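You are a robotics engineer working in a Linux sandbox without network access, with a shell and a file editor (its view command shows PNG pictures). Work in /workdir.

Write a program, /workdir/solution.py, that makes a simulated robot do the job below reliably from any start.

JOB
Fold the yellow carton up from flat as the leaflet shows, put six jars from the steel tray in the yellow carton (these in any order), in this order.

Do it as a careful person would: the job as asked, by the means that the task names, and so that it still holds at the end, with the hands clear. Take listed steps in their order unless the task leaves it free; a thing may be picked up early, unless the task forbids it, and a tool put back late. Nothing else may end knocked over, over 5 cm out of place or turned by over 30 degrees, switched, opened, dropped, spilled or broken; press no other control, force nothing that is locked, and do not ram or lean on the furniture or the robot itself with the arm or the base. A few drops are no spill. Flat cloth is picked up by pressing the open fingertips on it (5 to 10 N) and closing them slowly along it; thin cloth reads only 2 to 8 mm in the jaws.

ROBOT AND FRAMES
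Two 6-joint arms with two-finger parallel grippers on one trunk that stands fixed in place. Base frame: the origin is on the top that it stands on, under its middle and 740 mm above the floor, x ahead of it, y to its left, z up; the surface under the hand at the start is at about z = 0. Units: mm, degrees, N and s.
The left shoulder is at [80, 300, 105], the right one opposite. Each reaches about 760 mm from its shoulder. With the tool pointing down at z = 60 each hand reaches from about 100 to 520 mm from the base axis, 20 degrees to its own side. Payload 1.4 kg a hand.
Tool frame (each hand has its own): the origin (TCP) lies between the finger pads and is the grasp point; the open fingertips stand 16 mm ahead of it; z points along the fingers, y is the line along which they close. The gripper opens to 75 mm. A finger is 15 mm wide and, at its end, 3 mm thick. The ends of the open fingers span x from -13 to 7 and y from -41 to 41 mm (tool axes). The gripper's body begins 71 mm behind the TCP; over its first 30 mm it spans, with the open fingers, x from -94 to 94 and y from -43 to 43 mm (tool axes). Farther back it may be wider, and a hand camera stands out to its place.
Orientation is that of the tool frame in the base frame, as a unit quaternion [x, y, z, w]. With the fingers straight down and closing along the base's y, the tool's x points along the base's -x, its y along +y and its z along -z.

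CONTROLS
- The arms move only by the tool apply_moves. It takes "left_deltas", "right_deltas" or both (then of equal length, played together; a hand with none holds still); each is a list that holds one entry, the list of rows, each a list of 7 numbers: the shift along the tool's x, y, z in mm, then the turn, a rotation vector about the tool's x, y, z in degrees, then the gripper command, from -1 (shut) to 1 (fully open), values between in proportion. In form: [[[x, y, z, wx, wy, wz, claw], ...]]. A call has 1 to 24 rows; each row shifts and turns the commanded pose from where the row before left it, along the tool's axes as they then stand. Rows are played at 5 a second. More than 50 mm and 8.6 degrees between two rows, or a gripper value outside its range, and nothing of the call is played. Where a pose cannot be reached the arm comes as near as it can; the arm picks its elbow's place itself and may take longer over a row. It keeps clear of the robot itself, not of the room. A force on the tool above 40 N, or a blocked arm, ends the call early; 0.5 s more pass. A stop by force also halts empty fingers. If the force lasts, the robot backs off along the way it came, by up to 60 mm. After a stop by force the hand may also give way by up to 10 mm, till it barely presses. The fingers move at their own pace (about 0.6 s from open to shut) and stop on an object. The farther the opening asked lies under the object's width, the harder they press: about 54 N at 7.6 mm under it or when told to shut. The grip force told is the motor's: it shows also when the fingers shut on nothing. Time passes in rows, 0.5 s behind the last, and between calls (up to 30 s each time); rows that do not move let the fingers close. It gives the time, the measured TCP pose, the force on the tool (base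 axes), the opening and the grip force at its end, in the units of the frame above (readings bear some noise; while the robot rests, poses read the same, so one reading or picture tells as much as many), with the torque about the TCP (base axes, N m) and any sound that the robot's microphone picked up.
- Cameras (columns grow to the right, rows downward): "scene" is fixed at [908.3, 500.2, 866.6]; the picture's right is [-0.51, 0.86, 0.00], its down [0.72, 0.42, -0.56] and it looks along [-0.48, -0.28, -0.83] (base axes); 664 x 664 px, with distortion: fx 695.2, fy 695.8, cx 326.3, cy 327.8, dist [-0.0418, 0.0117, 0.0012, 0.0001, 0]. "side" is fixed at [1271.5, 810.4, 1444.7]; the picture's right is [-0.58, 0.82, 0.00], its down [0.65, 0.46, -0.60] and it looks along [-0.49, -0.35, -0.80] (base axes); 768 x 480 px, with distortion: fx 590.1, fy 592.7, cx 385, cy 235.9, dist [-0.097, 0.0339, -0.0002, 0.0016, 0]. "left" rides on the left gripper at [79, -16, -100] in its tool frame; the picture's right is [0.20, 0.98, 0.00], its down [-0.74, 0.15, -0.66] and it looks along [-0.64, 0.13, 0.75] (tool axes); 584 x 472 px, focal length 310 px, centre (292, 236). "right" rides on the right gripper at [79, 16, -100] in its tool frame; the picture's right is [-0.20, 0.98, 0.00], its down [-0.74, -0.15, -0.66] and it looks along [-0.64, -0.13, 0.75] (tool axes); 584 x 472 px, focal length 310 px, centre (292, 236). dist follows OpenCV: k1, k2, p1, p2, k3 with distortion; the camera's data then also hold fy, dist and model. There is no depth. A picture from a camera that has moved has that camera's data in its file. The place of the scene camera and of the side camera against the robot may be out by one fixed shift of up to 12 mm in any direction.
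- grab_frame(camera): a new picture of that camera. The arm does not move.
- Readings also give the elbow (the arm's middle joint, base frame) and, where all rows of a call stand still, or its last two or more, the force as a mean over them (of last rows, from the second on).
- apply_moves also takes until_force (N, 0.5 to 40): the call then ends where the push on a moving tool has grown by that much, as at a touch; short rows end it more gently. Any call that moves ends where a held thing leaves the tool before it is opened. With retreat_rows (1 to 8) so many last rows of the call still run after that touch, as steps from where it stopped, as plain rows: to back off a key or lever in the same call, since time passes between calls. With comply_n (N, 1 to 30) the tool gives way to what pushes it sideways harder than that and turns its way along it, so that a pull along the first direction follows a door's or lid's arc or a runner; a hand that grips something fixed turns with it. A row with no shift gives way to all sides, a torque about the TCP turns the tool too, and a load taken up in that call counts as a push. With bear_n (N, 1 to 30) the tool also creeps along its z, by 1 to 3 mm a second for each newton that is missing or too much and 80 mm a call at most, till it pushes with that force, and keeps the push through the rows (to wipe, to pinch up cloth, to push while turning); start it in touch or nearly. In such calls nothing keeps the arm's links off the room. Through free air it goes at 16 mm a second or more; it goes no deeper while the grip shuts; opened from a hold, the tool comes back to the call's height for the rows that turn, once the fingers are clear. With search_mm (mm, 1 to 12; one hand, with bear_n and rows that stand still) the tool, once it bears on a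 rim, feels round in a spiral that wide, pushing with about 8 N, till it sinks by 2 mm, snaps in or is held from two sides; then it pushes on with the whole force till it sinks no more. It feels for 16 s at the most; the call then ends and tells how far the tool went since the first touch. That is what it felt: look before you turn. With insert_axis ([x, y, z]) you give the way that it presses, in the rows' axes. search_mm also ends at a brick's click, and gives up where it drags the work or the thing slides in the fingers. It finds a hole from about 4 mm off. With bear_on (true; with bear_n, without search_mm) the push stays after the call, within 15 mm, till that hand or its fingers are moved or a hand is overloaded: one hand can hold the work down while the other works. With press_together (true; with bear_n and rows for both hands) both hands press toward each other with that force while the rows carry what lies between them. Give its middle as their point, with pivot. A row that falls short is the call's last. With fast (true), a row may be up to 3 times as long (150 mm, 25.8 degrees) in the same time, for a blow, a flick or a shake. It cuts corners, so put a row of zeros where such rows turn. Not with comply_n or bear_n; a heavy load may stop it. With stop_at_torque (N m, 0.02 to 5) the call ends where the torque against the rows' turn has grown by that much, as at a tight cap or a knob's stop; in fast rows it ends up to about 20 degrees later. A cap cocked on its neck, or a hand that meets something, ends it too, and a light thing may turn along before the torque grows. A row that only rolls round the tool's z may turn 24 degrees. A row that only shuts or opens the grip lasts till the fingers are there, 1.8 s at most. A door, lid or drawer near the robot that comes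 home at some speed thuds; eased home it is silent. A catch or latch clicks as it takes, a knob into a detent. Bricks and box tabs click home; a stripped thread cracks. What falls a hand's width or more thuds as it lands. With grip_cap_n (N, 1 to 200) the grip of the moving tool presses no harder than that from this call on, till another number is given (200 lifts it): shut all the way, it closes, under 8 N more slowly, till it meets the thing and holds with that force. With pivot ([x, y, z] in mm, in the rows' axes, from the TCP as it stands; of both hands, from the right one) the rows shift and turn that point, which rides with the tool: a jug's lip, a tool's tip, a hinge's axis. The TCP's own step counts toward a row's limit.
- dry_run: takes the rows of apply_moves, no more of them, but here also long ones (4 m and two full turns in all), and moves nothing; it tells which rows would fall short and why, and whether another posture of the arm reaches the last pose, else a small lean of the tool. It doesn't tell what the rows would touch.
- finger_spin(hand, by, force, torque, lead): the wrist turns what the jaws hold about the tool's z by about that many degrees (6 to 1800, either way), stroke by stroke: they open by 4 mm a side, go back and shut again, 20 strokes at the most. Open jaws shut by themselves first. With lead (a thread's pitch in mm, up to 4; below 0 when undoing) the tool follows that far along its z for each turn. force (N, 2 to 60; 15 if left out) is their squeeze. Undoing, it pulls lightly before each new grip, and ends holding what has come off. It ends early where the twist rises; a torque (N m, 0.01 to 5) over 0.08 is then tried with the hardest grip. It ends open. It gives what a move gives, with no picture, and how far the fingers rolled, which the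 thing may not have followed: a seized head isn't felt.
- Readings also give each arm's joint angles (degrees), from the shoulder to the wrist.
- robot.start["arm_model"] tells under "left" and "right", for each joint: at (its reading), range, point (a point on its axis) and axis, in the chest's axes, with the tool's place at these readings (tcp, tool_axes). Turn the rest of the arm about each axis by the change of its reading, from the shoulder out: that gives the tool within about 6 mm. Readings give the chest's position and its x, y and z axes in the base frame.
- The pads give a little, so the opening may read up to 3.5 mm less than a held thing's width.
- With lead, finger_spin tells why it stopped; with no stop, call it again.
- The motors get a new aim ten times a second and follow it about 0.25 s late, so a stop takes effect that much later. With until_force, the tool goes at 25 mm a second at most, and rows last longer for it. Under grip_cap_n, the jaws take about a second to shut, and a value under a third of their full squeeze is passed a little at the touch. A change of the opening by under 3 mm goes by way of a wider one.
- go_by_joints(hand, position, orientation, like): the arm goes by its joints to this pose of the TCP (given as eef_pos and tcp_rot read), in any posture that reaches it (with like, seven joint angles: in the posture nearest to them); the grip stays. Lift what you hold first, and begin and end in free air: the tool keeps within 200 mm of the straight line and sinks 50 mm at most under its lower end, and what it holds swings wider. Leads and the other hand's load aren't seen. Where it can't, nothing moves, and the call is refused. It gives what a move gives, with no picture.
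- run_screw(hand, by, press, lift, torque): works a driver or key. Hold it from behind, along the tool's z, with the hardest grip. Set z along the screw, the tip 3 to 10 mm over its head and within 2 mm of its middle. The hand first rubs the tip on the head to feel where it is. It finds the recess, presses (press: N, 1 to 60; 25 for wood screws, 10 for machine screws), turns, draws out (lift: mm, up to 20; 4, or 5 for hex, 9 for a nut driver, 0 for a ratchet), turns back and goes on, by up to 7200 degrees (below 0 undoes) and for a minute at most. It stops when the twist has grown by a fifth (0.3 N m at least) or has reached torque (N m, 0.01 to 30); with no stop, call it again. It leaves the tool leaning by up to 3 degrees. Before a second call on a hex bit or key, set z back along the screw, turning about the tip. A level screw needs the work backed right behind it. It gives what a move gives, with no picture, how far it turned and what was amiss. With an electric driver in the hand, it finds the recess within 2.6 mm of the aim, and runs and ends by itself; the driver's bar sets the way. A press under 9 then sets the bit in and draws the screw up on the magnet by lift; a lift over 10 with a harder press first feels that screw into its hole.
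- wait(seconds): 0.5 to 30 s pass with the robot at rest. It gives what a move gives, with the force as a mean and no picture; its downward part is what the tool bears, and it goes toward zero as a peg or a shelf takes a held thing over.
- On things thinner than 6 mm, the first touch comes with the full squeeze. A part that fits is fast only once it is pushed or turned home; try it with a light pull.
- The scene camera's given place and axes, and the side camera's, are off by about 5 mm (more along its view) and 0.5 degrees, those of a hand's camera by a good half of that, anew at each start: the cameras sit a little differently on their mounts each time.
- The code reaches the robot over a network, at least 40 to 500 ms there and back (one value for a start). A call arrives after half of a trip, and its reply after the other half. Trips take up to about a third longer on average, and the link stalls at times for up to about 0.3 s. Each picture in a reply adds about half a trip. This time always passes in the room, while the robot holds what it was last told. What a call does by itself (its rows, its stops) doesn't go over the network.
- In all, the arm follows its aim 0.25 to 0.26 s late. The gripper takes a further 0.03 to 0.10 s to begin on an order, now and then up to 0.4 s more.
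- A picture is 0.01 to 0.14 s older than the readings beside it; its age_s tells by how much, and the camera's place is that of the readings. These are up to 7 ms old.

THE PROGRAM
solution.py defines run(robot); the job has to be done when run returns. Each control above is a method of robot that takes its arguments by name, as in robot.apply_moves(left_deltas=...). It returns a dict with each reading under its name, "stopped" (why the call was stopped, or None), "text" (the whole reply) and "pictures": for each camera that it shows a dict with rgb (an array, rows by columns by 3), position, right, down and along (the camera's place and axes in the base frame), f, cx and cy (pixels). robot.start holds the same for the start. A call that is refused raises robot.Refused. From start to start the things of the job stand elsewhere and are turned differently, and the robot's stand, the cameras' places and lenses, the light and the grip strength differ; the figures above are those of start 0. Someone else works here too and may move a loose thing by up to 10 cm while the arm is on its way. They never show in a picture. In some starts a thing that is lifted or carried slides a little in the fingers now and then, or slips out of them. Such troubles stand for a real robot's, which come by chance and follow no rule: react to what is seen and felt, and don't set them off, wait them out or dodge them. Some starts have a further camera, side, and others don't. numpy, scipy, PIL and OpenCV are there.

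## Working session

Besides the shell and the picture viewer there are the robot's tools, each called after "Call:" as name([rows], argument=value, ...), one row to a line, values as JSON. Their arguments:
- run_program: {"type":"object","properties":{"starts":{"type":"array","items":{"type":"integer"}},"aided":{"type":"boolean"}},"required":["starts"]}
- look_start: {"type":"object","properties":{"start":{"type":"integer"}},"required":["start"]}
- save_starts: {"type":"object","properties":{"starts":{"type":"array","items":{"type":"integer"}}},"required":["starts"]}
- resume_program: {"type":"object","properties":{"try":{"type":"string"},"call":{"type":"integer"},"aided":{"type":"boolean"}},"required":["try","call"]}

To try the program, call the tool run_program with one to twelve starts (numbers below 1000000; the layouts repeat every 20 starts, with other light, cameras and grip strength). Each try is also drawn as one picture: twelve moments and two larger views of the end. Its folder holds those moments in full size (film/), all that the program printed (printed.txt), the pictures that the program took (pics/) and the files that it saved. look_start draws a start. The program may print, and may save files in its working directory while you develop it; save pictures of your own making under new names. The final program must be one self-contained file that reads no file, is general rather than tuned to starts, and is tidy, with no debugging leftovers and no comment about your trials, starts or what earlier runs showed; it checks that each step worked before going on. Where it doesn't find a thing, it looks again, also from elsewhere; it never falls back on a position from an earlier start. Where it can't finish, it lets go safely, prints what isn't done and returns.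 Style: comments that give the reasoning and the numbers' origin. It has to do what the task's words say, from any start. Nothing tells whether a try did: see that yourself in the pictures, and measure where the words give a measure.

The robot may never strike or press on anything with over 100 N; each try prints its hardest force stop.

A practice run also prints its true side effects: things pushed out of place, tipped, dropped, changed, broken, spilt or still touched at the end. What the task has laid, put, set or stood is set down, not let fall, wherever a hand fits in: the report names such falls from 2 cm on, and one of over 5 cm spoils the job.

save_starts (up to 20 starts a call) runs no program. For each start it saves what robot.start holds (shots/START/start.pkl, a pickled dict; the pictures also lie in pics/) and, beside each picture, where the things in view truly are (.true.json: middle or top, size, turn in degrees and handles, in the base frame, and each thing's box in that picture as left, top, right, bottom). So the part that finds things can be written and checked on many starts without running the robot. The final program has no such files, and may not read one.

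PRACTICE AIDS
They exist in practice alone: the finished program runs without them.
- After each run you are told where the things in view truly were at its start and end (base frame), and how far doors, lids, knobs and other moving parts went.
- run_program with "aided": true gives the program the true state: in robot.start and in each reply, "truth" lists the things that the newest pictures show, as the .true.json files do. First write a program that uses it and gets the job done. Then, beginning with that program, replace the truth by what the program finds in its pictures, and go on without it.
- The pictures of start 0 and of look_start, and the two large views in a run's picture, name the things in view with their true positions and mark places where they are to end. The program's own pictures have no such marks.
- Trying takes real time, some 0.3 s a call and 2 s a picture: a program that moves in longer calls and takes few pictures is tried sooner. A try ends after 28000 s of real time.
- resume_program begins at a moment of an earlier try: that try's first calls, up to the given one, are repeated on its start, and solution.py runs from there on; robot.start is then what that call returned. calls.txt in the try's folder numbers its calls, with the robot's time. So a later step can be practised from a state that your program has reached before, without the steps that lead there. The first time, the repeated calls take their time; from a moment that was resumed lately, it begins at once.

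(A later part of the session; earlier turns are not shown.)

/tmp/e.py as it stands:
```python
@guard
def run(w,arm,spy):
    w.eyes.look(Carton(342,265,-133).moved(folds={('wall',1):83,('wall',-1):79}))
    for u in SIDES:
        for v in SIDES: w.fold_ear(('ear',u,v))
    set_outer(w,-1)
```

```bash
cd /workdir && ls && wc -l src/* && cat mk.sh S L F && cat src/h_jars.py
```

```text
F
L
S
dev
mk.sh
pics
runs
shots
solution.py
src
src_old1
src_old2
start0
v
   132 src/a_kin.py
   150 src/b_arm.py
   103 src/c_box.py
   177 src/d_plan.py
   397 src/e_see.py
   144 src/f_eyes.py
   553 src/g_fold.py
   270 src/h_jars.py
    12 src/i_main.py
  1938 total
#!/bin/bash
cd /workdir; cat src/[a-y]_*.py dev/hook.py ${1:-dev/e.py} > solution.py
#!/bin/bash
# one-line story of each start of the latest run
r=${1:-$(ls /workdir/runs | tail -1 | cut -c1-3)}
python3 - $r <<'P'
import sys,glob,re
ab={'push':'P','carry':'C','raise_wall':'w','fold_ear':'e','lift_end':'l','lock_end':'k','draw_tray':'T','return_tray':'R','move_jar':'j','right_jar':'U'}
for d in sorted(glob.glob(f'/workdir/runs/{sys.argv[1]}_*')):
    o=''; 
    for l in open(d+'/log.txt'):
        w=l.split()
        if l.startswith('>>'): o+=' '+ab.get(w[1],w[1])+(re.search(r'@(\d+)',l)[1])
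        elif 'TROUBLE' in l: o+='!('+' '.join(w[2:])[:40]+')'
        elif 'click' in l: o+='*'*l.count('click')
        elif 'stopped' in l: o+='~' if 'left the tool' in l else '#'
        elif 'heard' in l: o+='{'+l.split('heard:')[1].strip()[:12]+'}'
        elif w and w[0] in('DONE','FAIL','real','FOLDED'): o+=' '+(l.strip()[-100:])
    print(d.split('/')[-1],o)
P
#!/bin/bash
# L start [from] [to] [width]: log of the latest run of that start, calls from..to
d=$(ls -d /workdir/runs/${R:-*}_start$1 | tail -1)
awk -v a=${2:-0} -v b=${3:-9999} '{ if ($1 ~ /^[0-9]+$/) n=$1; if (n>=a && n<=b) print }' $d/log.txt | cut -c1-${4:-200} | sed 's/  */ /g; s/stopped in row/STOP/; s/(left hand): //; s/; the commanded.*//'
#!/bin/bash
# L without the folds
/workdir/L "$1" "$2" "$3" 600 | sed -E 's/\| (\[[-0-9,]*\]( z[0-9]*)?( T[0-9]*)?)( [weoti][+-]*[0-9]*)*/\1/; s/stops so far: [0-9]*, the hardest at [0-9]* N//; s/the force on the tool passed its limit.*/F40/' | cut -c1-${4:-170}
# ---------------------------------------------------------------- the jars

GRIP_HEIGHT = 84  # over a jar's foot: on its lid and neck, so that it hangs upright
SLOTS = np.array([[u, v, 0] for u in (-78, 0, 78) for v in (-42, 42)], float)  # even room to walls and neighbours
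EASY_REACH = 635  # further from the arm's axis, the hand lies so flat that its camera meets the carton's wall
SAG = 14  # a rising, loaded hand may truly be this much lower than its aim
JAR_HULL = np.array([[JAR_RADIUS * cos(a), JAR_RADIUS * sin(a), z - GRIP_HEIGHT] for a in range(0, 360, 45) for z in (0, 50)])
TRAY_RIM = np.vstack([np.linspace(a, b, 8) for a, b in zip(TRAY_CORNERS, np.roll(TRAY_CORNERS, 1, 0))])


def radius(points):
    return norm(points[..., :2] - BASE[:2])


def bearing(point):
    return angle(point[1] - BASE[1], point[0] - BASE[0])


def jar_way(spot, foot, heading, tilt, gap=0):
    """The grip on an upright jar whose foot is that high; the fingers lean out by tilt, toward heading."""
    out = rot(Z, heading) @ X
    return Way([*spot[:2], foot + GRIP_HEIGHT], tool(out * sin(tilt) - Z * cos(tilt), np.cross(Z, out)), gap)


def tray_stance(tips, sign):
    """Poses that put the shut tips there, leaning out no more than the reach asks, the camera to one side."""
    out = unit((tips - BASE) * [1, 1, 0])
    tilt = np.clip((radius(tips) - 430) * 0.225, 8, 62)[..., None]
    z, y = out * sin(tilt) - Z * cos(tilt), sign * (out * cos(tilt) + Z * sin(tilt))
    return tips - TIP * z, np.stack([np.cross(y, z), y, z], -1)


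class Packer(Work):
    """Puts the jars in the finished carton."""

    def __init__(self, arm, eyes):
        super().__init__(arm, eyes)
        self.home = eyes.tray

    def pack(self):
        self.until(lambda: self.loading_rating(self.carton.place[None])[0][0] < 500,
                   lambda: self.carry(self.loading_rating), 4, "the carton is not set down where it can be filled")
        self.take_stock(tray=True)
        self.home = self.eyes.tray
        try:
            self.until(lambda: len(self.packed()) == 6, self.next_jar, 20, "not all six jars are in the carton")
        finally:
            self.until(lambda: self.astray(self.eyes.tray) < 1, self.return_tray, 7, "the tray is not back in its place")

    def loading_rating(self, places):
        """Wholly on the table, clear of the arm's foot, and short of where the tray will be drawn to."""
        reaches = radius(self.eyes.jars) if len(self.eyes.jars) else np.array([EASY_REACH])
        limit = max(385, reaches.min() - max(0, reaches.max() - EASY_REACH) - 100)
        corners = placed(self.carton.panels()["floor",][0], places)
        faults = [2 * (corners[..., 1].max(1) - self.eyes.edge + 8), radius(corners).max(1) - limit,
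                  225 - radius(placed(SLOTS, places)).min(1), 0.5 * (40 - self.table().room(self.carton.rim(), places))]
        return (np.maximum(faults, 0) ** 2).sum(0), np.zeros(len(places), int)

    def inside(self, place, half):
        """Which of the jars stand within that rectangle."""
        return Block(place, half).distance(np.c_[self.eyes.jars, np.zeros(len(self.eyes.jars))]) < -10

    def packed(self):
        return self.eyes.jars[self.inside(self.carton.place, (HALF_U, HALF_V))]

    def waiting(self):
        return self.eyes.jars[~self.inside(self.carton.place, (HALF_U, HALF_V))]

    def take_stock(self, tray=False):
        """Finds the carton and all the jars, and the tray if asked; the arm steps aside while a jar is missing."""
        eyes = self.eyes
        eyes.look(self.carton)
        for joints in ASIDE:
            if len(eyes.jars) < 6:
                eyes.go(joints)
                eyes.look(self.carton)
        if tray:
            eyes.tray = find_tray(eyes.view, eyes.tray[:2], eyes.tray[2] + np.arange(-36, 37, 2), 135, self.waiting())

    def next_jar(self):
        if len(self.eyes.jars) < 6:  # a hidden jar may stand in a slot that looks free
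            self.take_stock()
        waiting = self.waiting()
        if not len(waiting):
            raise Trouble("a jar is not to be seen")
        on_tray = self.eyes.jars[self.inside(self.eyes.tray, TRAY)]
        if len(on_tray) and radius(on_tray).max() > EASY_REACH + 15:
            self.draw_tray(on_tray)
        else:
            self.move_jar(waiting[radius(waiting).argmin()])

    # ------------------------------------------------------------ the tray, whose far jars are out of reach

    def slide_tray(self, price):
        """One straight push of a fingertip on the tray's rim, from inside or from outside."""
        arm, eyes = self.arm, self.eyes
        fixed = Table(eyes.edge, eyes.table(False).blocks[:2] + self.carton.walls() + [TURRET])
        jars = Table(eyes.edge, eyes.table(False).blocks[2:] + [POLE])
        rim = [(np.array([u, side * TRAY[1], 4]), side * Y) for side in SIDES for u in (-115, -65, -43, -20, 0, 20, 43, 65, 115)]
        rim += [(np.array([side * TRAY[0], v, 4]), side * X) for side in SIDES for v in (-70, -22, 0, 22, 70)]
        spots = [(spot - 6 * out, out) for spot, out in rim] + [(spot - 2 * out, -out) for spot, out in rim]  # it slopes
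        spots += [(corner - 7 * np.sign(corner) + 4 * Z, unit(np.sign(corner))) for corner in TRAY_CORNERS]

        def stances(track, tips):
            """The side for the camera that lets the hand go farthest; and its room at each tip."""
            options, back = [], rot(Z, eyes.tray[2] - track[:, 2])  # the jars ride along with the tray
            for sign in SIDES:
                p, R = tray_stance(tips, sign)
                riding = np.einsum("nij,nj->ni", back, p - track * [1, 1, 0]) + eyes.tray * [1, 1, 0]
                options.append((sign, np.min([3 * ease(arm, p, R)[1], fixed.hand_room(p, R), fixed.clearance(tips) - 8,
                                              jars.hand_room(riding, back @ R, np.vstack([BALLS, FLANKS]), -99)], 0)))
            return max(options, key=lambda option: (np.append(option[1] < 7, True).argmax(), option[1].min()))

        def inside(tips, inward):
            return inward[:2] @ (tips[0, :2] - eyes.tray[:2]) > 0

        def path(tips, inward):
            return run_up(tips, inward, 12 if inside(tips, inward) else 24)  # the rim is seen to about 10 mm

        def room(track):
            rims = placed(TRAY_RIM, track)
            return np.minimum.accumulate(np.minimum(fixed.clearance(rims).min(1), eyes.edge + 30 - rims[..., 1].max(1)))

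        def blocked(track, tips, inward):
            if radius(tips[0]) > 715:
                return np.ones(len(track), bool)
            spare = room(track)
            return (spare < min(0, spare[0] - 3)) | (stances(track, path(tips, inward))[1] < 7)

        track, tips, inward = plan_shove(eyes.tray, spots, 90, blocked,
                                         lambda track: price(track) + np.maximum(0, 22 - room(track)) ** 2 / 3)
        sign = stances(track, path(tips, inward))[0]

        def check():
            seen = find_tray(eyes.masked(eyes.snap()), eyes.tray[:2], eyes.tray[2] + np.arange(-24, 25, 3), 110, self.waiting())
            if apart(seen, eyes.tray, 80) > 25:
                self.take_stock(tray=True)
                raise Trouble("the tray has been moved")

        # The tip bears on the tray's floor or on the table, so that it cannot ride up over the rim.
        # Pushing away from the arm it digs in by itself, like a pole, and would jam if it were pressed down too.
        down, drag = (5, 1.5) if inside(tips, inward) else (2, 3)
        down *= 1 - 1.2 * max(0, unit(tips[-1] - tips[0]) @ unit(tips[0] - BASE))
        self.shove(path(tips, inward)[0], tips[0], tips[-1], lambda tip: Way(*tray_stance(tip, sign), 0),
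                   down, drag + 0.6 * len(self.waiting()), check)
        eyes.tray = track[len(track) * 3 // 5]  # it is sought round here, whether it has gone all the way or not
        self.take_stock(tray=True)

    def draw_tray(self, jars):
        tray = self.eyes.tray
        own = np.c_[jars - tray[:2], np.zeros(len(jars))] @ rot(Z, tray[2])
        self.slide_tray(lambda track: 10 * np.maximum(0, radius(placed(own, track)).max(1) - EASY_REACH + 10) +
                        wrap(track[:, 2] - self.home[2]) ** 2 / 2)

    def astray(self, places):
        """How far the tray is from its own place. Under 1 is about half of what the task allows: 26 mm and 15 degrees."""
        return np.hypot(norm((places - self.home)[..., :2]) / 26, wrap(places[..., 2] - self.home[2]) / 15)

    def return_tray(self):
        self.take_stock(tray=True)
        if self.astray(self.eyes.tray) >= 1:
            self.slide_tray(lambda track: 260 * self.astray(track))

    # ------------------------------------------------------------ one jar

    def room(self, table, ways, loaded=False):
        """The least room (mm, or 3 for each degree to a joint's limit) along these waypoints."""
        p, R = np.array([way.p for way in ways]), np.array([way.R for way in ways])
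        half = max(ways[0].gap, 53) / 2 + 4
        fingers = np.array([(x, side * half, z, 4) for side in SIDES for x, z in ((4, 12), (-6, 12), (4, -20), (-30, -20))])
        room = min(3 * ease(self.arm, p, R)[1].min(), table.hand_room(p, R, np.vstack([BALLS, fingers])).min())
        return min(room, table.clearance(p[:, None] + JAR_HULL - SAG * Z).min()) if loaded else room

    def passage(self, table, tilt, jar, heading, slot, final):
        """The way from just over the jar's place to over its slot, as low as the things between allow; and its room."""
        options = []
        lifted = jar - 14 * unit(jar - BASE[:2])
        for (foot, last), climb in itertools.product(((92, 76), (80, 76), (136, 124), (124, 124)), (0.25, 0.45, 0.7)):
            ways = [jar_way(lifted + (slot - lifted) * share, np.interp(share, (0, climb, 0.8, 1), (40, foot, foot, last)),
                            heading + (final - heading) * share, tilt) for share in np.linspace(0, 1, 13)]
            options.append((min(15, self.room(table, ways, True)), ways))
        return max(options, key=lambda option: option[0])

    def free_slots(self):
        """The empty places in the carton, the near ones first, each shifted a little away from jars that crowd it."""
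        shifts = np.array([[u, v, 0] for u in range(-10, 11, 2) for v in range(-10, 11, 2)])
        slots = []
        for slot in SLOTS:
            spots = self.carton.world(slot + shifts)[:, :2]
            to_walls = ([HALF_U - 9, HALF_V - 2] - abs(slot + shifts)[:, :2]).min(1) - JAR_RADIUS
            to_jars = norm(spots[:, None] - self.packed()).min(1, initial=99) - 2 * JAR_RADIUS
            best = (np.minimum(np.minimum(to_walls + 12, to_jars), 25) - 0.2 * norm(shifts)).argmax()
            slots += [spots[best]] * bool(to_jars[best] > 8)
        return sorted(slots, key=radius)

    def nearer_spots(self, jar):
        """Places on the tray that other jars have left, nearer to the arm than this jar."""
        spots = placed(TRAY_JARS, self.eyes.tray[None])[0, :, :2]
        free = (norm(spots[:, None] - self.eyes.jars).min(1) > 70) & (radius(spots) < radius(jar) - 30)
        return sorted(spots[free], key=radius)

    def plan_jar(self, jar, slots):
        """The room that the best plan leaves; the grip, the way to one of the slots, and the pose that sets the jar down."""
        table = self.eyes.table(but=jar).plus(self.carton.walls() + [TURRET])
        foot = JAR_TOP - 100 if Block(self.eyes.tray, TRAY).distance(np.r_[jar, 0]) < 0 else 0
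        best = -4, None  # as a last resort a finger may brush a neighbour
        for tilt in range(15, 61, 5):
            grips = [(jar_way(jar, foot, bearing(jar) + turn, tilt, 75), bearing(jar) + turn) for turn in (0, -15, 15, -30, 30)]
            rooms = [min(12, self.room(table, [grip.but(back=back) for back in (0, 35, 70)] + [grip.but(15 * Z)])) for grip, _ in grips]
            (grip, heading), grip_room = grips[np.argmax(rooms)], max(rooms)
            # Near slots are filled first, with the near jars, which allow the most upright hand.
            for slot in slots * bool(grip_room > best[0]):
                sets = [(jar_way(slot, CARD, bearing(slot) + turn, tilt, 66), bearing(slot) + turn)
                        for turn in (0, -10, 10, -20, 20, -35, 35, -50, 50)]
                rooms = [min(10, self.room(table, [way, way.but(40 * Z), way.but(20 * Z, back=50)])) for way, _ in sets]
                down, final = sets[np.argmax(rooms)]
                if max(rooms) > best[0]:
                    room, ways = self.passage(table, tilt, jar, heading, slot, final)
                    if min(room, grip_room, max(rooms)) > best[0]:
                        best = min(room, grip_room, max(rooms)), (grip, ways, down)
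                if best[0] >= 8:
                    return best
        return best

    def has_jar(self):
        return self.arm.aim_gap < 20 and 44 < self.arm.gap < 60  # a lid reads 50 mm in the jaws

    def sag(self):
        """By how much the soft arm rests off its aim."""
        return np.clip(self.arm.aim.p - self.arm.now.p, -12, 12)

    def set_down(self, way, anyhow=False):
        """Lowers the jar and lets go of it; but not if it has come to stand on something else."""
        arm, seated = self.arm, way.but(self.sag(), gap=0)
        softly = [seated.but(4 * Z), seated.but(force=-4 * Z)]
        arm.play(arm.glide(arm.aim, seated.but(12 * Z), 20) + [arm.feasible(way) for way in softly])
        if not self.has_jar() or (arm.now.p[2] > way.p[2] + 18 and not anyhow):
            return False
        here = arm.now.but(gap=66)
        arm.play([here] * 3 + arm.glide(here, arm.eased(here.but(25 * Z, back=55)), 15), insist=True)
        return True

    def move_jar(self, jar):
        arm, eyes = self.arm, self.eyes
        room, plan = self.plan_jar(jar, self.free_slots())
        if room < 6:  # taken again from nearer by, the jar allows a more upright hand
            room, plan = max((room, plan), self.plan_jar(jar, self.nearer_spots(jar)), key=lambda option: option[0])
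        if plan is None:
            raise Trouble("a jar is out of reach")
        grip, passage, down = plan
        above = arm.eased(grip.but(20 * Z, back=70))
        arm.play(arm.route(above, 130) + [above] * 2)
        if not eyes.sees_lid(jar):
            self.take_stock(tray=True)
            if not np.any(norm(eyes.jars - jar) < 6):
                raise Trouble("a jar has been moved")
            arm.play(arm.route(above, 130))
        near = grip.but(back=35)
        arm.play(arm.glide(above, near))
        sag = self.sag()
        there = arm.feasible(grip.but(sag))
        arm.play(arm.glide(near, there, 12) + [there] + [there.but(gap=0)] * 3)
        path = [arm.feasible(way) for way in [there.but(14 * Z, gap=0)] + [way.but(sag * Z) for way in passage]]
        if not (self.has_jar() and arm.play(path) and self.has_jar() and eyes.in_place() and self.set_down(down)):
            if self.has_jar():  # the way is barred, the carton moved or the slot taken, so the jar goes back
                arm.play(path[np.argmin([norm(way.p - arm.now.p) for way in path]):0:-1])
                self.set_down(grip, anyhow=True)
            arm.withdraw()
        self.take_stock()
```

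```bash
cd /workdir && cat src/f_eyes.py src/i_main.py dev/hook.py
```

```text
# ---------------------------------------------------------------- what is known of the scene

# Postures (joint angles) from which the hand camera sees the blank, the table's edge and the leaflet.
# They differ widely in every joint, so that each joint's zero error shows.
SURVEY = np.array([[-18, 17, 100, 82, 41, 48], [-27, 5, 96, 79, 48, 103], [-25, -5, 80, 80, 50, 90],
                   [-12, -36, 124, 82, 53, 79], [10, -40, 110, 84, 90, 0], [40, 1, 106, 82, 105, -9]], float)
ASIDE = np.array([[-60, -36, 124, 82, 90, 0], [10, -40, 110, 84, 90, 0]], float)  # out of the scene camera's way
END = ("outer", "top", "inner")
# What an end may look like: flat, lifted, sprung back from a roll, half rolled, tucked in.
END_STATES = [(0, 0, 0), (25, 0, 0), (50, 0, 0), (70, 0, 0), (0, 35, 0), (25, 25, 0), (45, 12, 12), (46, 30, 8),
              (40, 15, 40), (48, 50, 10), (50, 52, 30), (52, 42, 62), (75, 70, 50), (90, 80, 100)]


def fold_options(creases):
    """The other ways in which these creases may have been left."""
    if creases[0][0] == "outer":
        return [dict(zip(creases, state)) for state in END_STATES]
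    return [{creases[0]: deg} for deg in range(-50 if creases[0][0] == "ear" else 0, 111, 10)]


def end_creases(side):
    return [(name, side) for name in END]


class Eyes:
    """Keeps track of the carton, the jars, the tray, the leaflet and the table's edge."""

    def __init__(self, arm):
        self.arm = arm
        self.errors = {"left": np.zeros(6), "scene": np.zeros(6)}
        self.jars, self.leaflet, self.edge = np.zeros((0, 2)), None, np.inf

    def snap(self, camera="scene"):
        picture = self.arm.robot.grab_frame(camera=camera)["pictures"][camera]
        return View(picture, self.arm.q).mount(self.arm, self.errors[camera]).drop_floor(self.edge)

    def masked(self, view):
        return view.hide(self.arm, self.jars, self.leaflet)

    def go(self, joints):
        way = self.arm.pose(joints).but(gap=75)
        self.arm.play(self.arm.route(way, 130) + [way])

    def find_blank(self, view):
        self.jars = find_lids(view, JAR_TOP)
        blank = coarse_place(self.masked(view), Carton(320, 200, 0), 160, 84)
        return fit_carton([view], coarse_place(view, blank, 40, 6))[0]

    def touch(self, blank):
        """The joints' readings with the shut fingertips resting on the blank."""
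        arm = self.arm
        down = at_tip(blank.world([0, 0, CARD]), tool(-Z, Y), 0)
        down = arm.eased(down)
        up = arm.eased(down.but(35 * Z))
        arm.play(arm.route(up, 40) + arm.line(up, down.but(force=-8 * Z), 12) + [down.but(force=-8 * Z)])
        for deeper in (8, 16):
            if arm.now.p[2] < arm.aim.p[2] + 7:  # nothing holds the hand back yet
                arm.play([down.but(-deeper * Z, force=-8 * Z)] * 2)
        joints = arm.q
        arm.play([up])
        return joints

    def survey(self):
        """Finds everything, and the errors of the arm and the cameras."""
        arm = self.arm
        for needed in (0.72, 0.72, 0.6, 0.5):  # less of the outline is confirmed if somebody moves the blank meanwhile
            views = [self.snap()]
            touches = [self.touch(self.find_blank(views[0]))]
            for k, joints in enumerate(SURVEY):
                self.go(joints)
                views.append(self.masked(self.snap("left")))
                if k in (3, 5):
                    views.append(self.snap())
                    blank = self.find_blank(views[-1])
            self.carton, self.errors["left"], self.errors["scene"], share = calibrate(arm, views, touches, blank)
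            if share > needed:
                break
            arm.zero, arm.shift, self.errors = np.zeros(6), np.zeros(3), dict.fromkeys(self.errors, np.zeros(6))
        else:
            raise Trouble("the flat carton was not found")
        self.edge, self.leaflet = find_table_edge(views), find_leaflet(views)
        self.look(self.carton)
        if not len(self.jars):
            raise Trouble("the jars were not found")
        self.tray = find_tray(self.view, np.median(self.jars, 0), np.arange(0, 180, 3), 100, self.jars)

    def table(self, tray=True, but=None):
        """The things to keep clear of, without the jar that stands at `but`."""
        blocks = [POLE, Block(self.leaflet, (220, 96), lean=0.5, height=270)] + [Block(self.tray, TRAY, 0, RIM)] * tray
        return Table(self.edge, blocks + [Block([*jar, 0], rounding=JAR_RADIUS, height=JAR_TOP) for jar in self.jars
                                          if but is None or norm(jar - but) > 20])

    def match(self, guess, creases=(), more=()):
        """The carton in a new picture (and any more), and the share of its outline that the picture confirms."""
        view = self.view = self.snap()
        self.jars = find_lids(view, JAR_TOP)
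        carton, views = coarse_place(self.masked(view), guess, 130, 36), [view, *more]
        if creases:
            carton = likeliest(views, carton, fold_options(creases), 45 * (len(creases) > 1))
        loose = {crease: 4 for crease, deg in carton.folds.items() if abs(deg) > 5}
        return fit_carton(views, carton, {**loose, **dict.fromkeys(creases, 10)})

    def peer(self, carton, side):
        """A picture of an end from over the carton's floor; the scene camera may see that end edge-on."""
        arm = self.arm
        way = arm.eased(carton.ways([Way([side * 80, 0, 165], tool(0.2 * side * X - Z, side * Y), 75)])[0])
        arm.play(arm.route(way, 135) + [way])
        view = self.masked(self.snap("left"))
        self.go(ASIDE[0])
        return view

    def sees_lid(self, jar):
        """Whether the hand's camera shows a standing jar there. It goes by the lid's side; the glossy top mirrors the hand."""
        view, heights = self.snap("left"), np.arange(JAR_TOP + 10, JAR_TOP - 40, -2.)
        facing = rot(Z, angle(*(view.place[:2] - jar)[::-1]) + np.arange(-55, 56, 10)) @ X
        side = np.r_[jar, 0] + JAR_RADIUS * facing + heights[:, None, None] * Z
        red = np.nan_to_num(view.sample(view.lid, view.pixels(side))).mean(1)
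        # Far out the arm sags more than it reads, so the lid's lower rim seems some 6 mm higher.
        return red.max() > 0.55 and abs(crossing(red[None], heights)[0] - (JAR_TOP - LID_HEIGHT + 6)) < 11

    def look(self, guess, creases=(), more=()):
        """Finds the carton again after a step that should have left it as guessed, but may have left these
        creases otherwise. Where the picture does not bear that out, the arm steps aside for another."""
        seen = [self.match(guess, creases, more)]
        for joints in ASIDE:
            if seen[-1][1] < 0.75:
                self.go(joints)
                seen.append(self.match(guess, creases, more))
        self.carton, share = max(seen, key=lambda result: result[1])
        if share < 0.5:
            raise Trouble("the carton is not to be made out")

    def in_place(self):
        """Whether the carton still lies where it was seen."""
        carton, share = self.match(self.carton)
        moved = share > 0.6 and apart(carton.place, self.carton.place, 130) > 9
        if moved:
            self.carton = carton
        return not moved

    def confirm(self):
        if not self.in_place():
            raise Trouble("the carton has been moved")

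def run(robot):
    arm = Arm(robot)
    eyes = Eyes(arm)
    stage = "The carton is not folded and the jars are not in it"
    try:
        eyes.survey()
        Folder(arm, eyes).fold()
        stage = "The carton is folded, but the job is not finished"
        Packer(arm, eyes).pack()
    except (Trouble, robot.Refused) as trouble:
        print(f"{stage}: {trouble}.")
        arm.withdraw()


# ======== dev hooks
import pickle, os, time, traceback, sys
np.set_printoptions(precision=1, suppress=True, linewidth=200)
T0=time.time(); LOG=None; H={}; cv2.setNumThreads(1)
def log(*a):
    global LOG
    if LOG is None: LOG=open('log.txt','a')
    print(*a,file=LOG,flush=True)
NAMES={'front wall':('wall',1),'back wall':('wall',-1)}
for _n,_u in (('left',1),('right',-1)):
    NAMES.update({f'{_n} front ear':('ear',_u,1),f'{_n} back ear':('ear',_u,-1),f'{_n} outer wall':('outer',_u),f'{_n} wall top':('top',_u),f'{_n} inner wall':('inner',_u)})
def short(k): return k[0][0]+''.join('+' if x>0 else '-' for x in k[1:])
def fstr(f): return ' '.join(f'{short(k)}{f[k]:.0f}' for k in CREASES if k in f and abs(f[k])>2.5)
def ii(v): return str(np.round(v).astype(int).tolist()).replace(' ','')
def truth_of(things):
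    T={t['name'].replace('yellow carton','').strip():t for t in things or []}
    if '' not in T: return None
    return np.array([*T['']['centre'][:2],wrap(T['']['yaw']-180.)]),{NAMES[k]:t['now'] for k,t in T.items() if k in NAMES},T['']['centre'][2],T['']['tilt']
def tstr(t): return f"| {ii(t[0])}"+(f' z{t[2]:.0f}' if t[2]>2.5 else '')+(f' T{t[3]}' if t[3] else '')+' '+fstr(t[1]) if t else ''
def dump(name,o):
    with open(name,'ab') as fh: pickle.dump(o,fh)
def estate():
    e=H.get('eyes'); d={k:v for k,v in vars(e).items() if k not in('arm','view','carton')} if e else {}
    if e and hasattr(e,'carton'): d['carton']=(e.carton.place,e.carton.folds)
    return d
class Spy:
    def __init__(s,r): s.r=r; s.start=r.start; s.n=0; s.last=r.start; s.Refused=getattr(r,'Refused',ZeroDivisionError); s.prev=None
    def __getattr__(s,name):
        def f(**k):
            a=H['arm']; st=dict(n=s.n,aim_q=s.prev,zero=a.zero,shift=a.shift,eyes=estate(),locked=set(getattr(H.get('folder'),'clicked',())),home=getattr(H.get('packer'),'home',None))
            dump('state.pkl',st)
            o=getattr(s.r,name)(**k); s.n+=1; s.last=o
            if name=='grab_frame':
                if 'pictures' in o:
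                    p=dict(o['pictures'][k['camera']]); p['rgb']=cv2.imencode('.jpg',p['rgb'][:,:,::-1],[1,97,cv2.IMWRITE_JPEG_SAMPLING_FACTOR,cv2.IMWRITE_JPEG_SAMPLING_FACTOR_444])[1]
                    dump('shots.pkl',dict(st,cam=k['camera'],n=s.n,pic=p,q=a.q,gap=a.gap,truth=o.get('truth')))
            else:
                c=a.clicks; a.read(o); a.clicks=c; s.prev=(a.aim_q,a.aim_gap) if not o['stopped'] else (a.q,a.aim_gap)
                fr=[x for x in traceback.extract_stack()[:-1] if x.name not in('play','wait','f','<module>','<lambda>','g')]
                extra=[l[:110] for l in o['text'].split('\n') if l and not l.startswith(('left_','right_','chest','clock','left joints allow','right joints allow'))]
                if H.get('end') and o.get('truth'): log(s.n,section(a,o),*[x[-60:] for x in extra if 'so far' not in x]); return o
                log(s.n,f"{o['clock']:.0f}s",fr[-1].name,ii(a.now.p),'e'+ii(a.now.p-a.aim.p),'f'+ii(a.force),f'g{a.gap}',tstr(truth_of(o.get('truth'))),*extra)
            return o
        return f
def section(a,o):
    t=truth_of(o['truth']); side=H['end']; old=H.setdefault('tf',{}); old.update(t[1]); c=Carton(*(t[0]+H['off']),{**dict.fromkeys(CREASES,0.),**old})
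    for k in end_creases(side): c.folds[k]=float(old.get(k,0))
    Rz=rot(Z,c.place[2]); loc=lambda p:(p-[*c.place[:2],0])@Rz; h=c.hinge(('outer',side)); inn=c.hinge(('inner',side)); out,up=inn.flap(c.folds['inner',side])
    w=a.now; ax=-(Rz.T@w.R[:,2]); lean=angle(ax[2],ax@h.out); sg=np.sign((Rz.T@w.R[:,1])@h.flap(lean)[1])
    tips=[loc(w.p+w.R@[0,f*sg*a.gap/2,TIP])-[0,0,t[2]-1.5] for f in(-1,1)]
    p0=H.setdefault('p0',c.place.copy()); e=Rz.T@(w.p-a.aim.p)
    S=' '.join(f"{n}(r{(p-inn.point)@out:.0f} n{-(p-inn.point)@up:.0f})" for n,p in zip('AB',tips))
    return f"o{c.folds['outer',side]:.0f} t{c.folds['top',side]:.0f} i{c.folds['inner',side]:.0f} L{lean:.0f} g{a.gap:.0f}/{o['left_grasp_force']:.0f} {S} Ax{-(tips[0]-h.point)@h.out:.0f} z{tips[0][2]:.0f} e[{-e@h.out:.0f},{e[2]:.0f}] in{-(Rz.T@np.r_[(c.place-p0)[:2],0])@h.out:.0f}"+(f' T{t[3]}' if t[3] else '')
def wrapm(cls,name,after=None,before=None):
    f=getattr(cls,name)
    def g(self,*a,**k):
        if before: before(self,*a)
        t=time.process_time()
        try: r=f(self,*a,**k)
        except Trouble as e:
            if not getattr(e,'seen',0): log('  TROUBLE',name,e); e.seen=1
            raise
        if after: after(self,r,time.process_time()-t,*a)
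        return r
    setattr(cls,name,g)
def _match(e,r,dt,guess,creases=(),more=()):
    c,sh=r; o=H['spy'].last; t=truth_of(o.get('truth')); d=''
    if t:
        off=c.place-t[0]; off[2]=wrap(off[2]); off=off-H.get('off',0)
        d='err'+ii(off)+' '+' '.join(f'{short(k)}:{c.folds[k]-v:.0f}' for k,v in t[1].items() if abs(c.folds[k]-v)>5)
        J=np.array([x['centre'][:2] for x in o['truth'] if x['name']=='jar'])
        if 'packer' in H and len(J) and len(e.jars): d+=' jars '+' '.join(ii(j)+ii(j-J[norm(J-j).argmin()]-H.get('off',np.zeros(3))[:2]) for j in e.jars)+str([(x['centre'],x['tilt']) for x in o['truth'] if x['name']=='jar' and x['tilt']>3] or '')
    log(f'  {H["spy"].n} see',ii(c.place),fstr(c.folds) if creases else '',f'sh{sh:.2f} j{len(e.jars)} moved{ii(c.place-guess.place)} {dt:.1f}s',d)
def _survey(e,r,dt):
    t=truth_of(H['spy'].last.get('truth')) or truth_of(H['spy'].start.get('truth'))
    if t: H['off']=e.off=(e.carton.place-t[0])*[1,1,0]
    log('SURVEY',e.carton.place,'off',H.get('off'),'zero',e.arm.zero,e.arm.shift,e.errors,'edge',round(e.edge),'leaf',e.leaflet,'tray',e.tray,len(e.jars),f'{dt:.1f}s')
wrapm(Eyes,'match',_match); wrapm(Eyes,'survey',_survey)
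for _c,_ns in ((Folder,'raise_wall fold_ear lift_end lock_end'),(Work,'push carry'),(Packer,'draw_tray return_tray move_jar')):
    for _n in _ns.split(): wrapm(_c,_n,before=lambda s,*a,_n=_n: log('>>',_n,*[short(x) if isinstance(x,tuple) else ii(x) if isinstance(x,np.ndarray) and x.ndim==1 else '' for x in a],f'@{H["spy"].n} cpu{time.process_time():.0f}'))
wrapm(Work,'bring',lambda s,r,dt,*a: log('  style',r,'cost',a[0](s.carton.place[None])[0].round()))
wrapm(Packer,'take_stock',lambda s,r,dt,*a: log('  tray',ii(s.eyes.tray),'packed',len(s.packed())))
wrapm(Packer,'plan_jar',lambda s,r,dt,*a: log('  plan room',round(r[0]),*(['tilt',round(np.degrees(np.arccos(-r[1][0].R[2,2]))),'slot',ii(r[1][2].p),'top',round(r[1][1][-1].p[2])] if r[1] else []),f'{dt:.1f}s'))
wrapm(Eyes,'sees_lid',lambda s,r,dt,*a: r or log('  TROUBLE lid unseen'))
wrapm(Eyes,'in_place',lambda s,r,dt,*a: r or log('  TROUBLE in_place shifted'))
wrapm(Work,'shove',before=lambda s,*a: log('  shove',ii(a[1]),ii(a[2])))
def _sec(s,side,*a): H['end']=side; H.pop('p0',None); H['tf']={}
def _unsec(*a): H['end']=None
wrapm(Folder,'roll_end',before=_sec); wrapm(Work,'let_go',before=_unsec); wrapm(Arm,'withdraw',before=_unsec)
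def load_all(name):
    L=[]
    with open(name,'rb') as fh:
        try:
            while 1: L.append(pickle.load(fh))
        except EOFError: return L
def run(robot):
    spy=H['spy']=Spy(robot); arm=H['arm']=Arm(spy); eyes=H['eyes']=Eyes(arm); spy.prev=(arm.aim_q,arm.aim_gap)
    try:
        folder=H['folder']=Folder(arm,eyes)
        if spy.start['clock']>0:
            RESUME=H['resume']=min(RESUMES,key=lambda r:abs(spy.start['clock']-[float(l.split()[1]) for l in open(f'/workdir/runs/{r[0]}/calls.txt') if l.split()[0]==str(r[1])][0]))
            h=[h for h in load_all(f'/workdir/runs/{RESUME[0]}/state.pkl') if h['n']==RESUME[1]][0]
            spy.n=h['n']; spy.prev=(arm.aim_q,arm.aim_gap)=h['aim_q']; arm.zero,arm.shift=h['zero'],h['shift']; vars(eyes).update(h['eyes']); eyes.carton=Carton(*eyes.carton[0],eyes.carton[1])
            folder.clicked=h['locked']|globals().get('LOCKED',set()); H['off']=getattr(eyes,'off',np.zeros(3)); log('resumed',RESUME,ii(arm.now.p-arm.aim.p))
            globals().get('first',lambda *a:0)(arm,eyes,folder)
        else: eyes.survey()
        folder.fold(); log('FOLDED')
        H['packer']=Packer(arm,eyes); H['packer'].pack(); log('DONE')
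    except Exception as e:
        log('FAIL',[(x.name,x.lineno) for x in traceback.extract_tb(e.__traceback__)[1:] if x.name not in('g','<lambda>')],repr(e))
    log('real',round(time.time()-T0),'cpu',round(time.process_time()))
```

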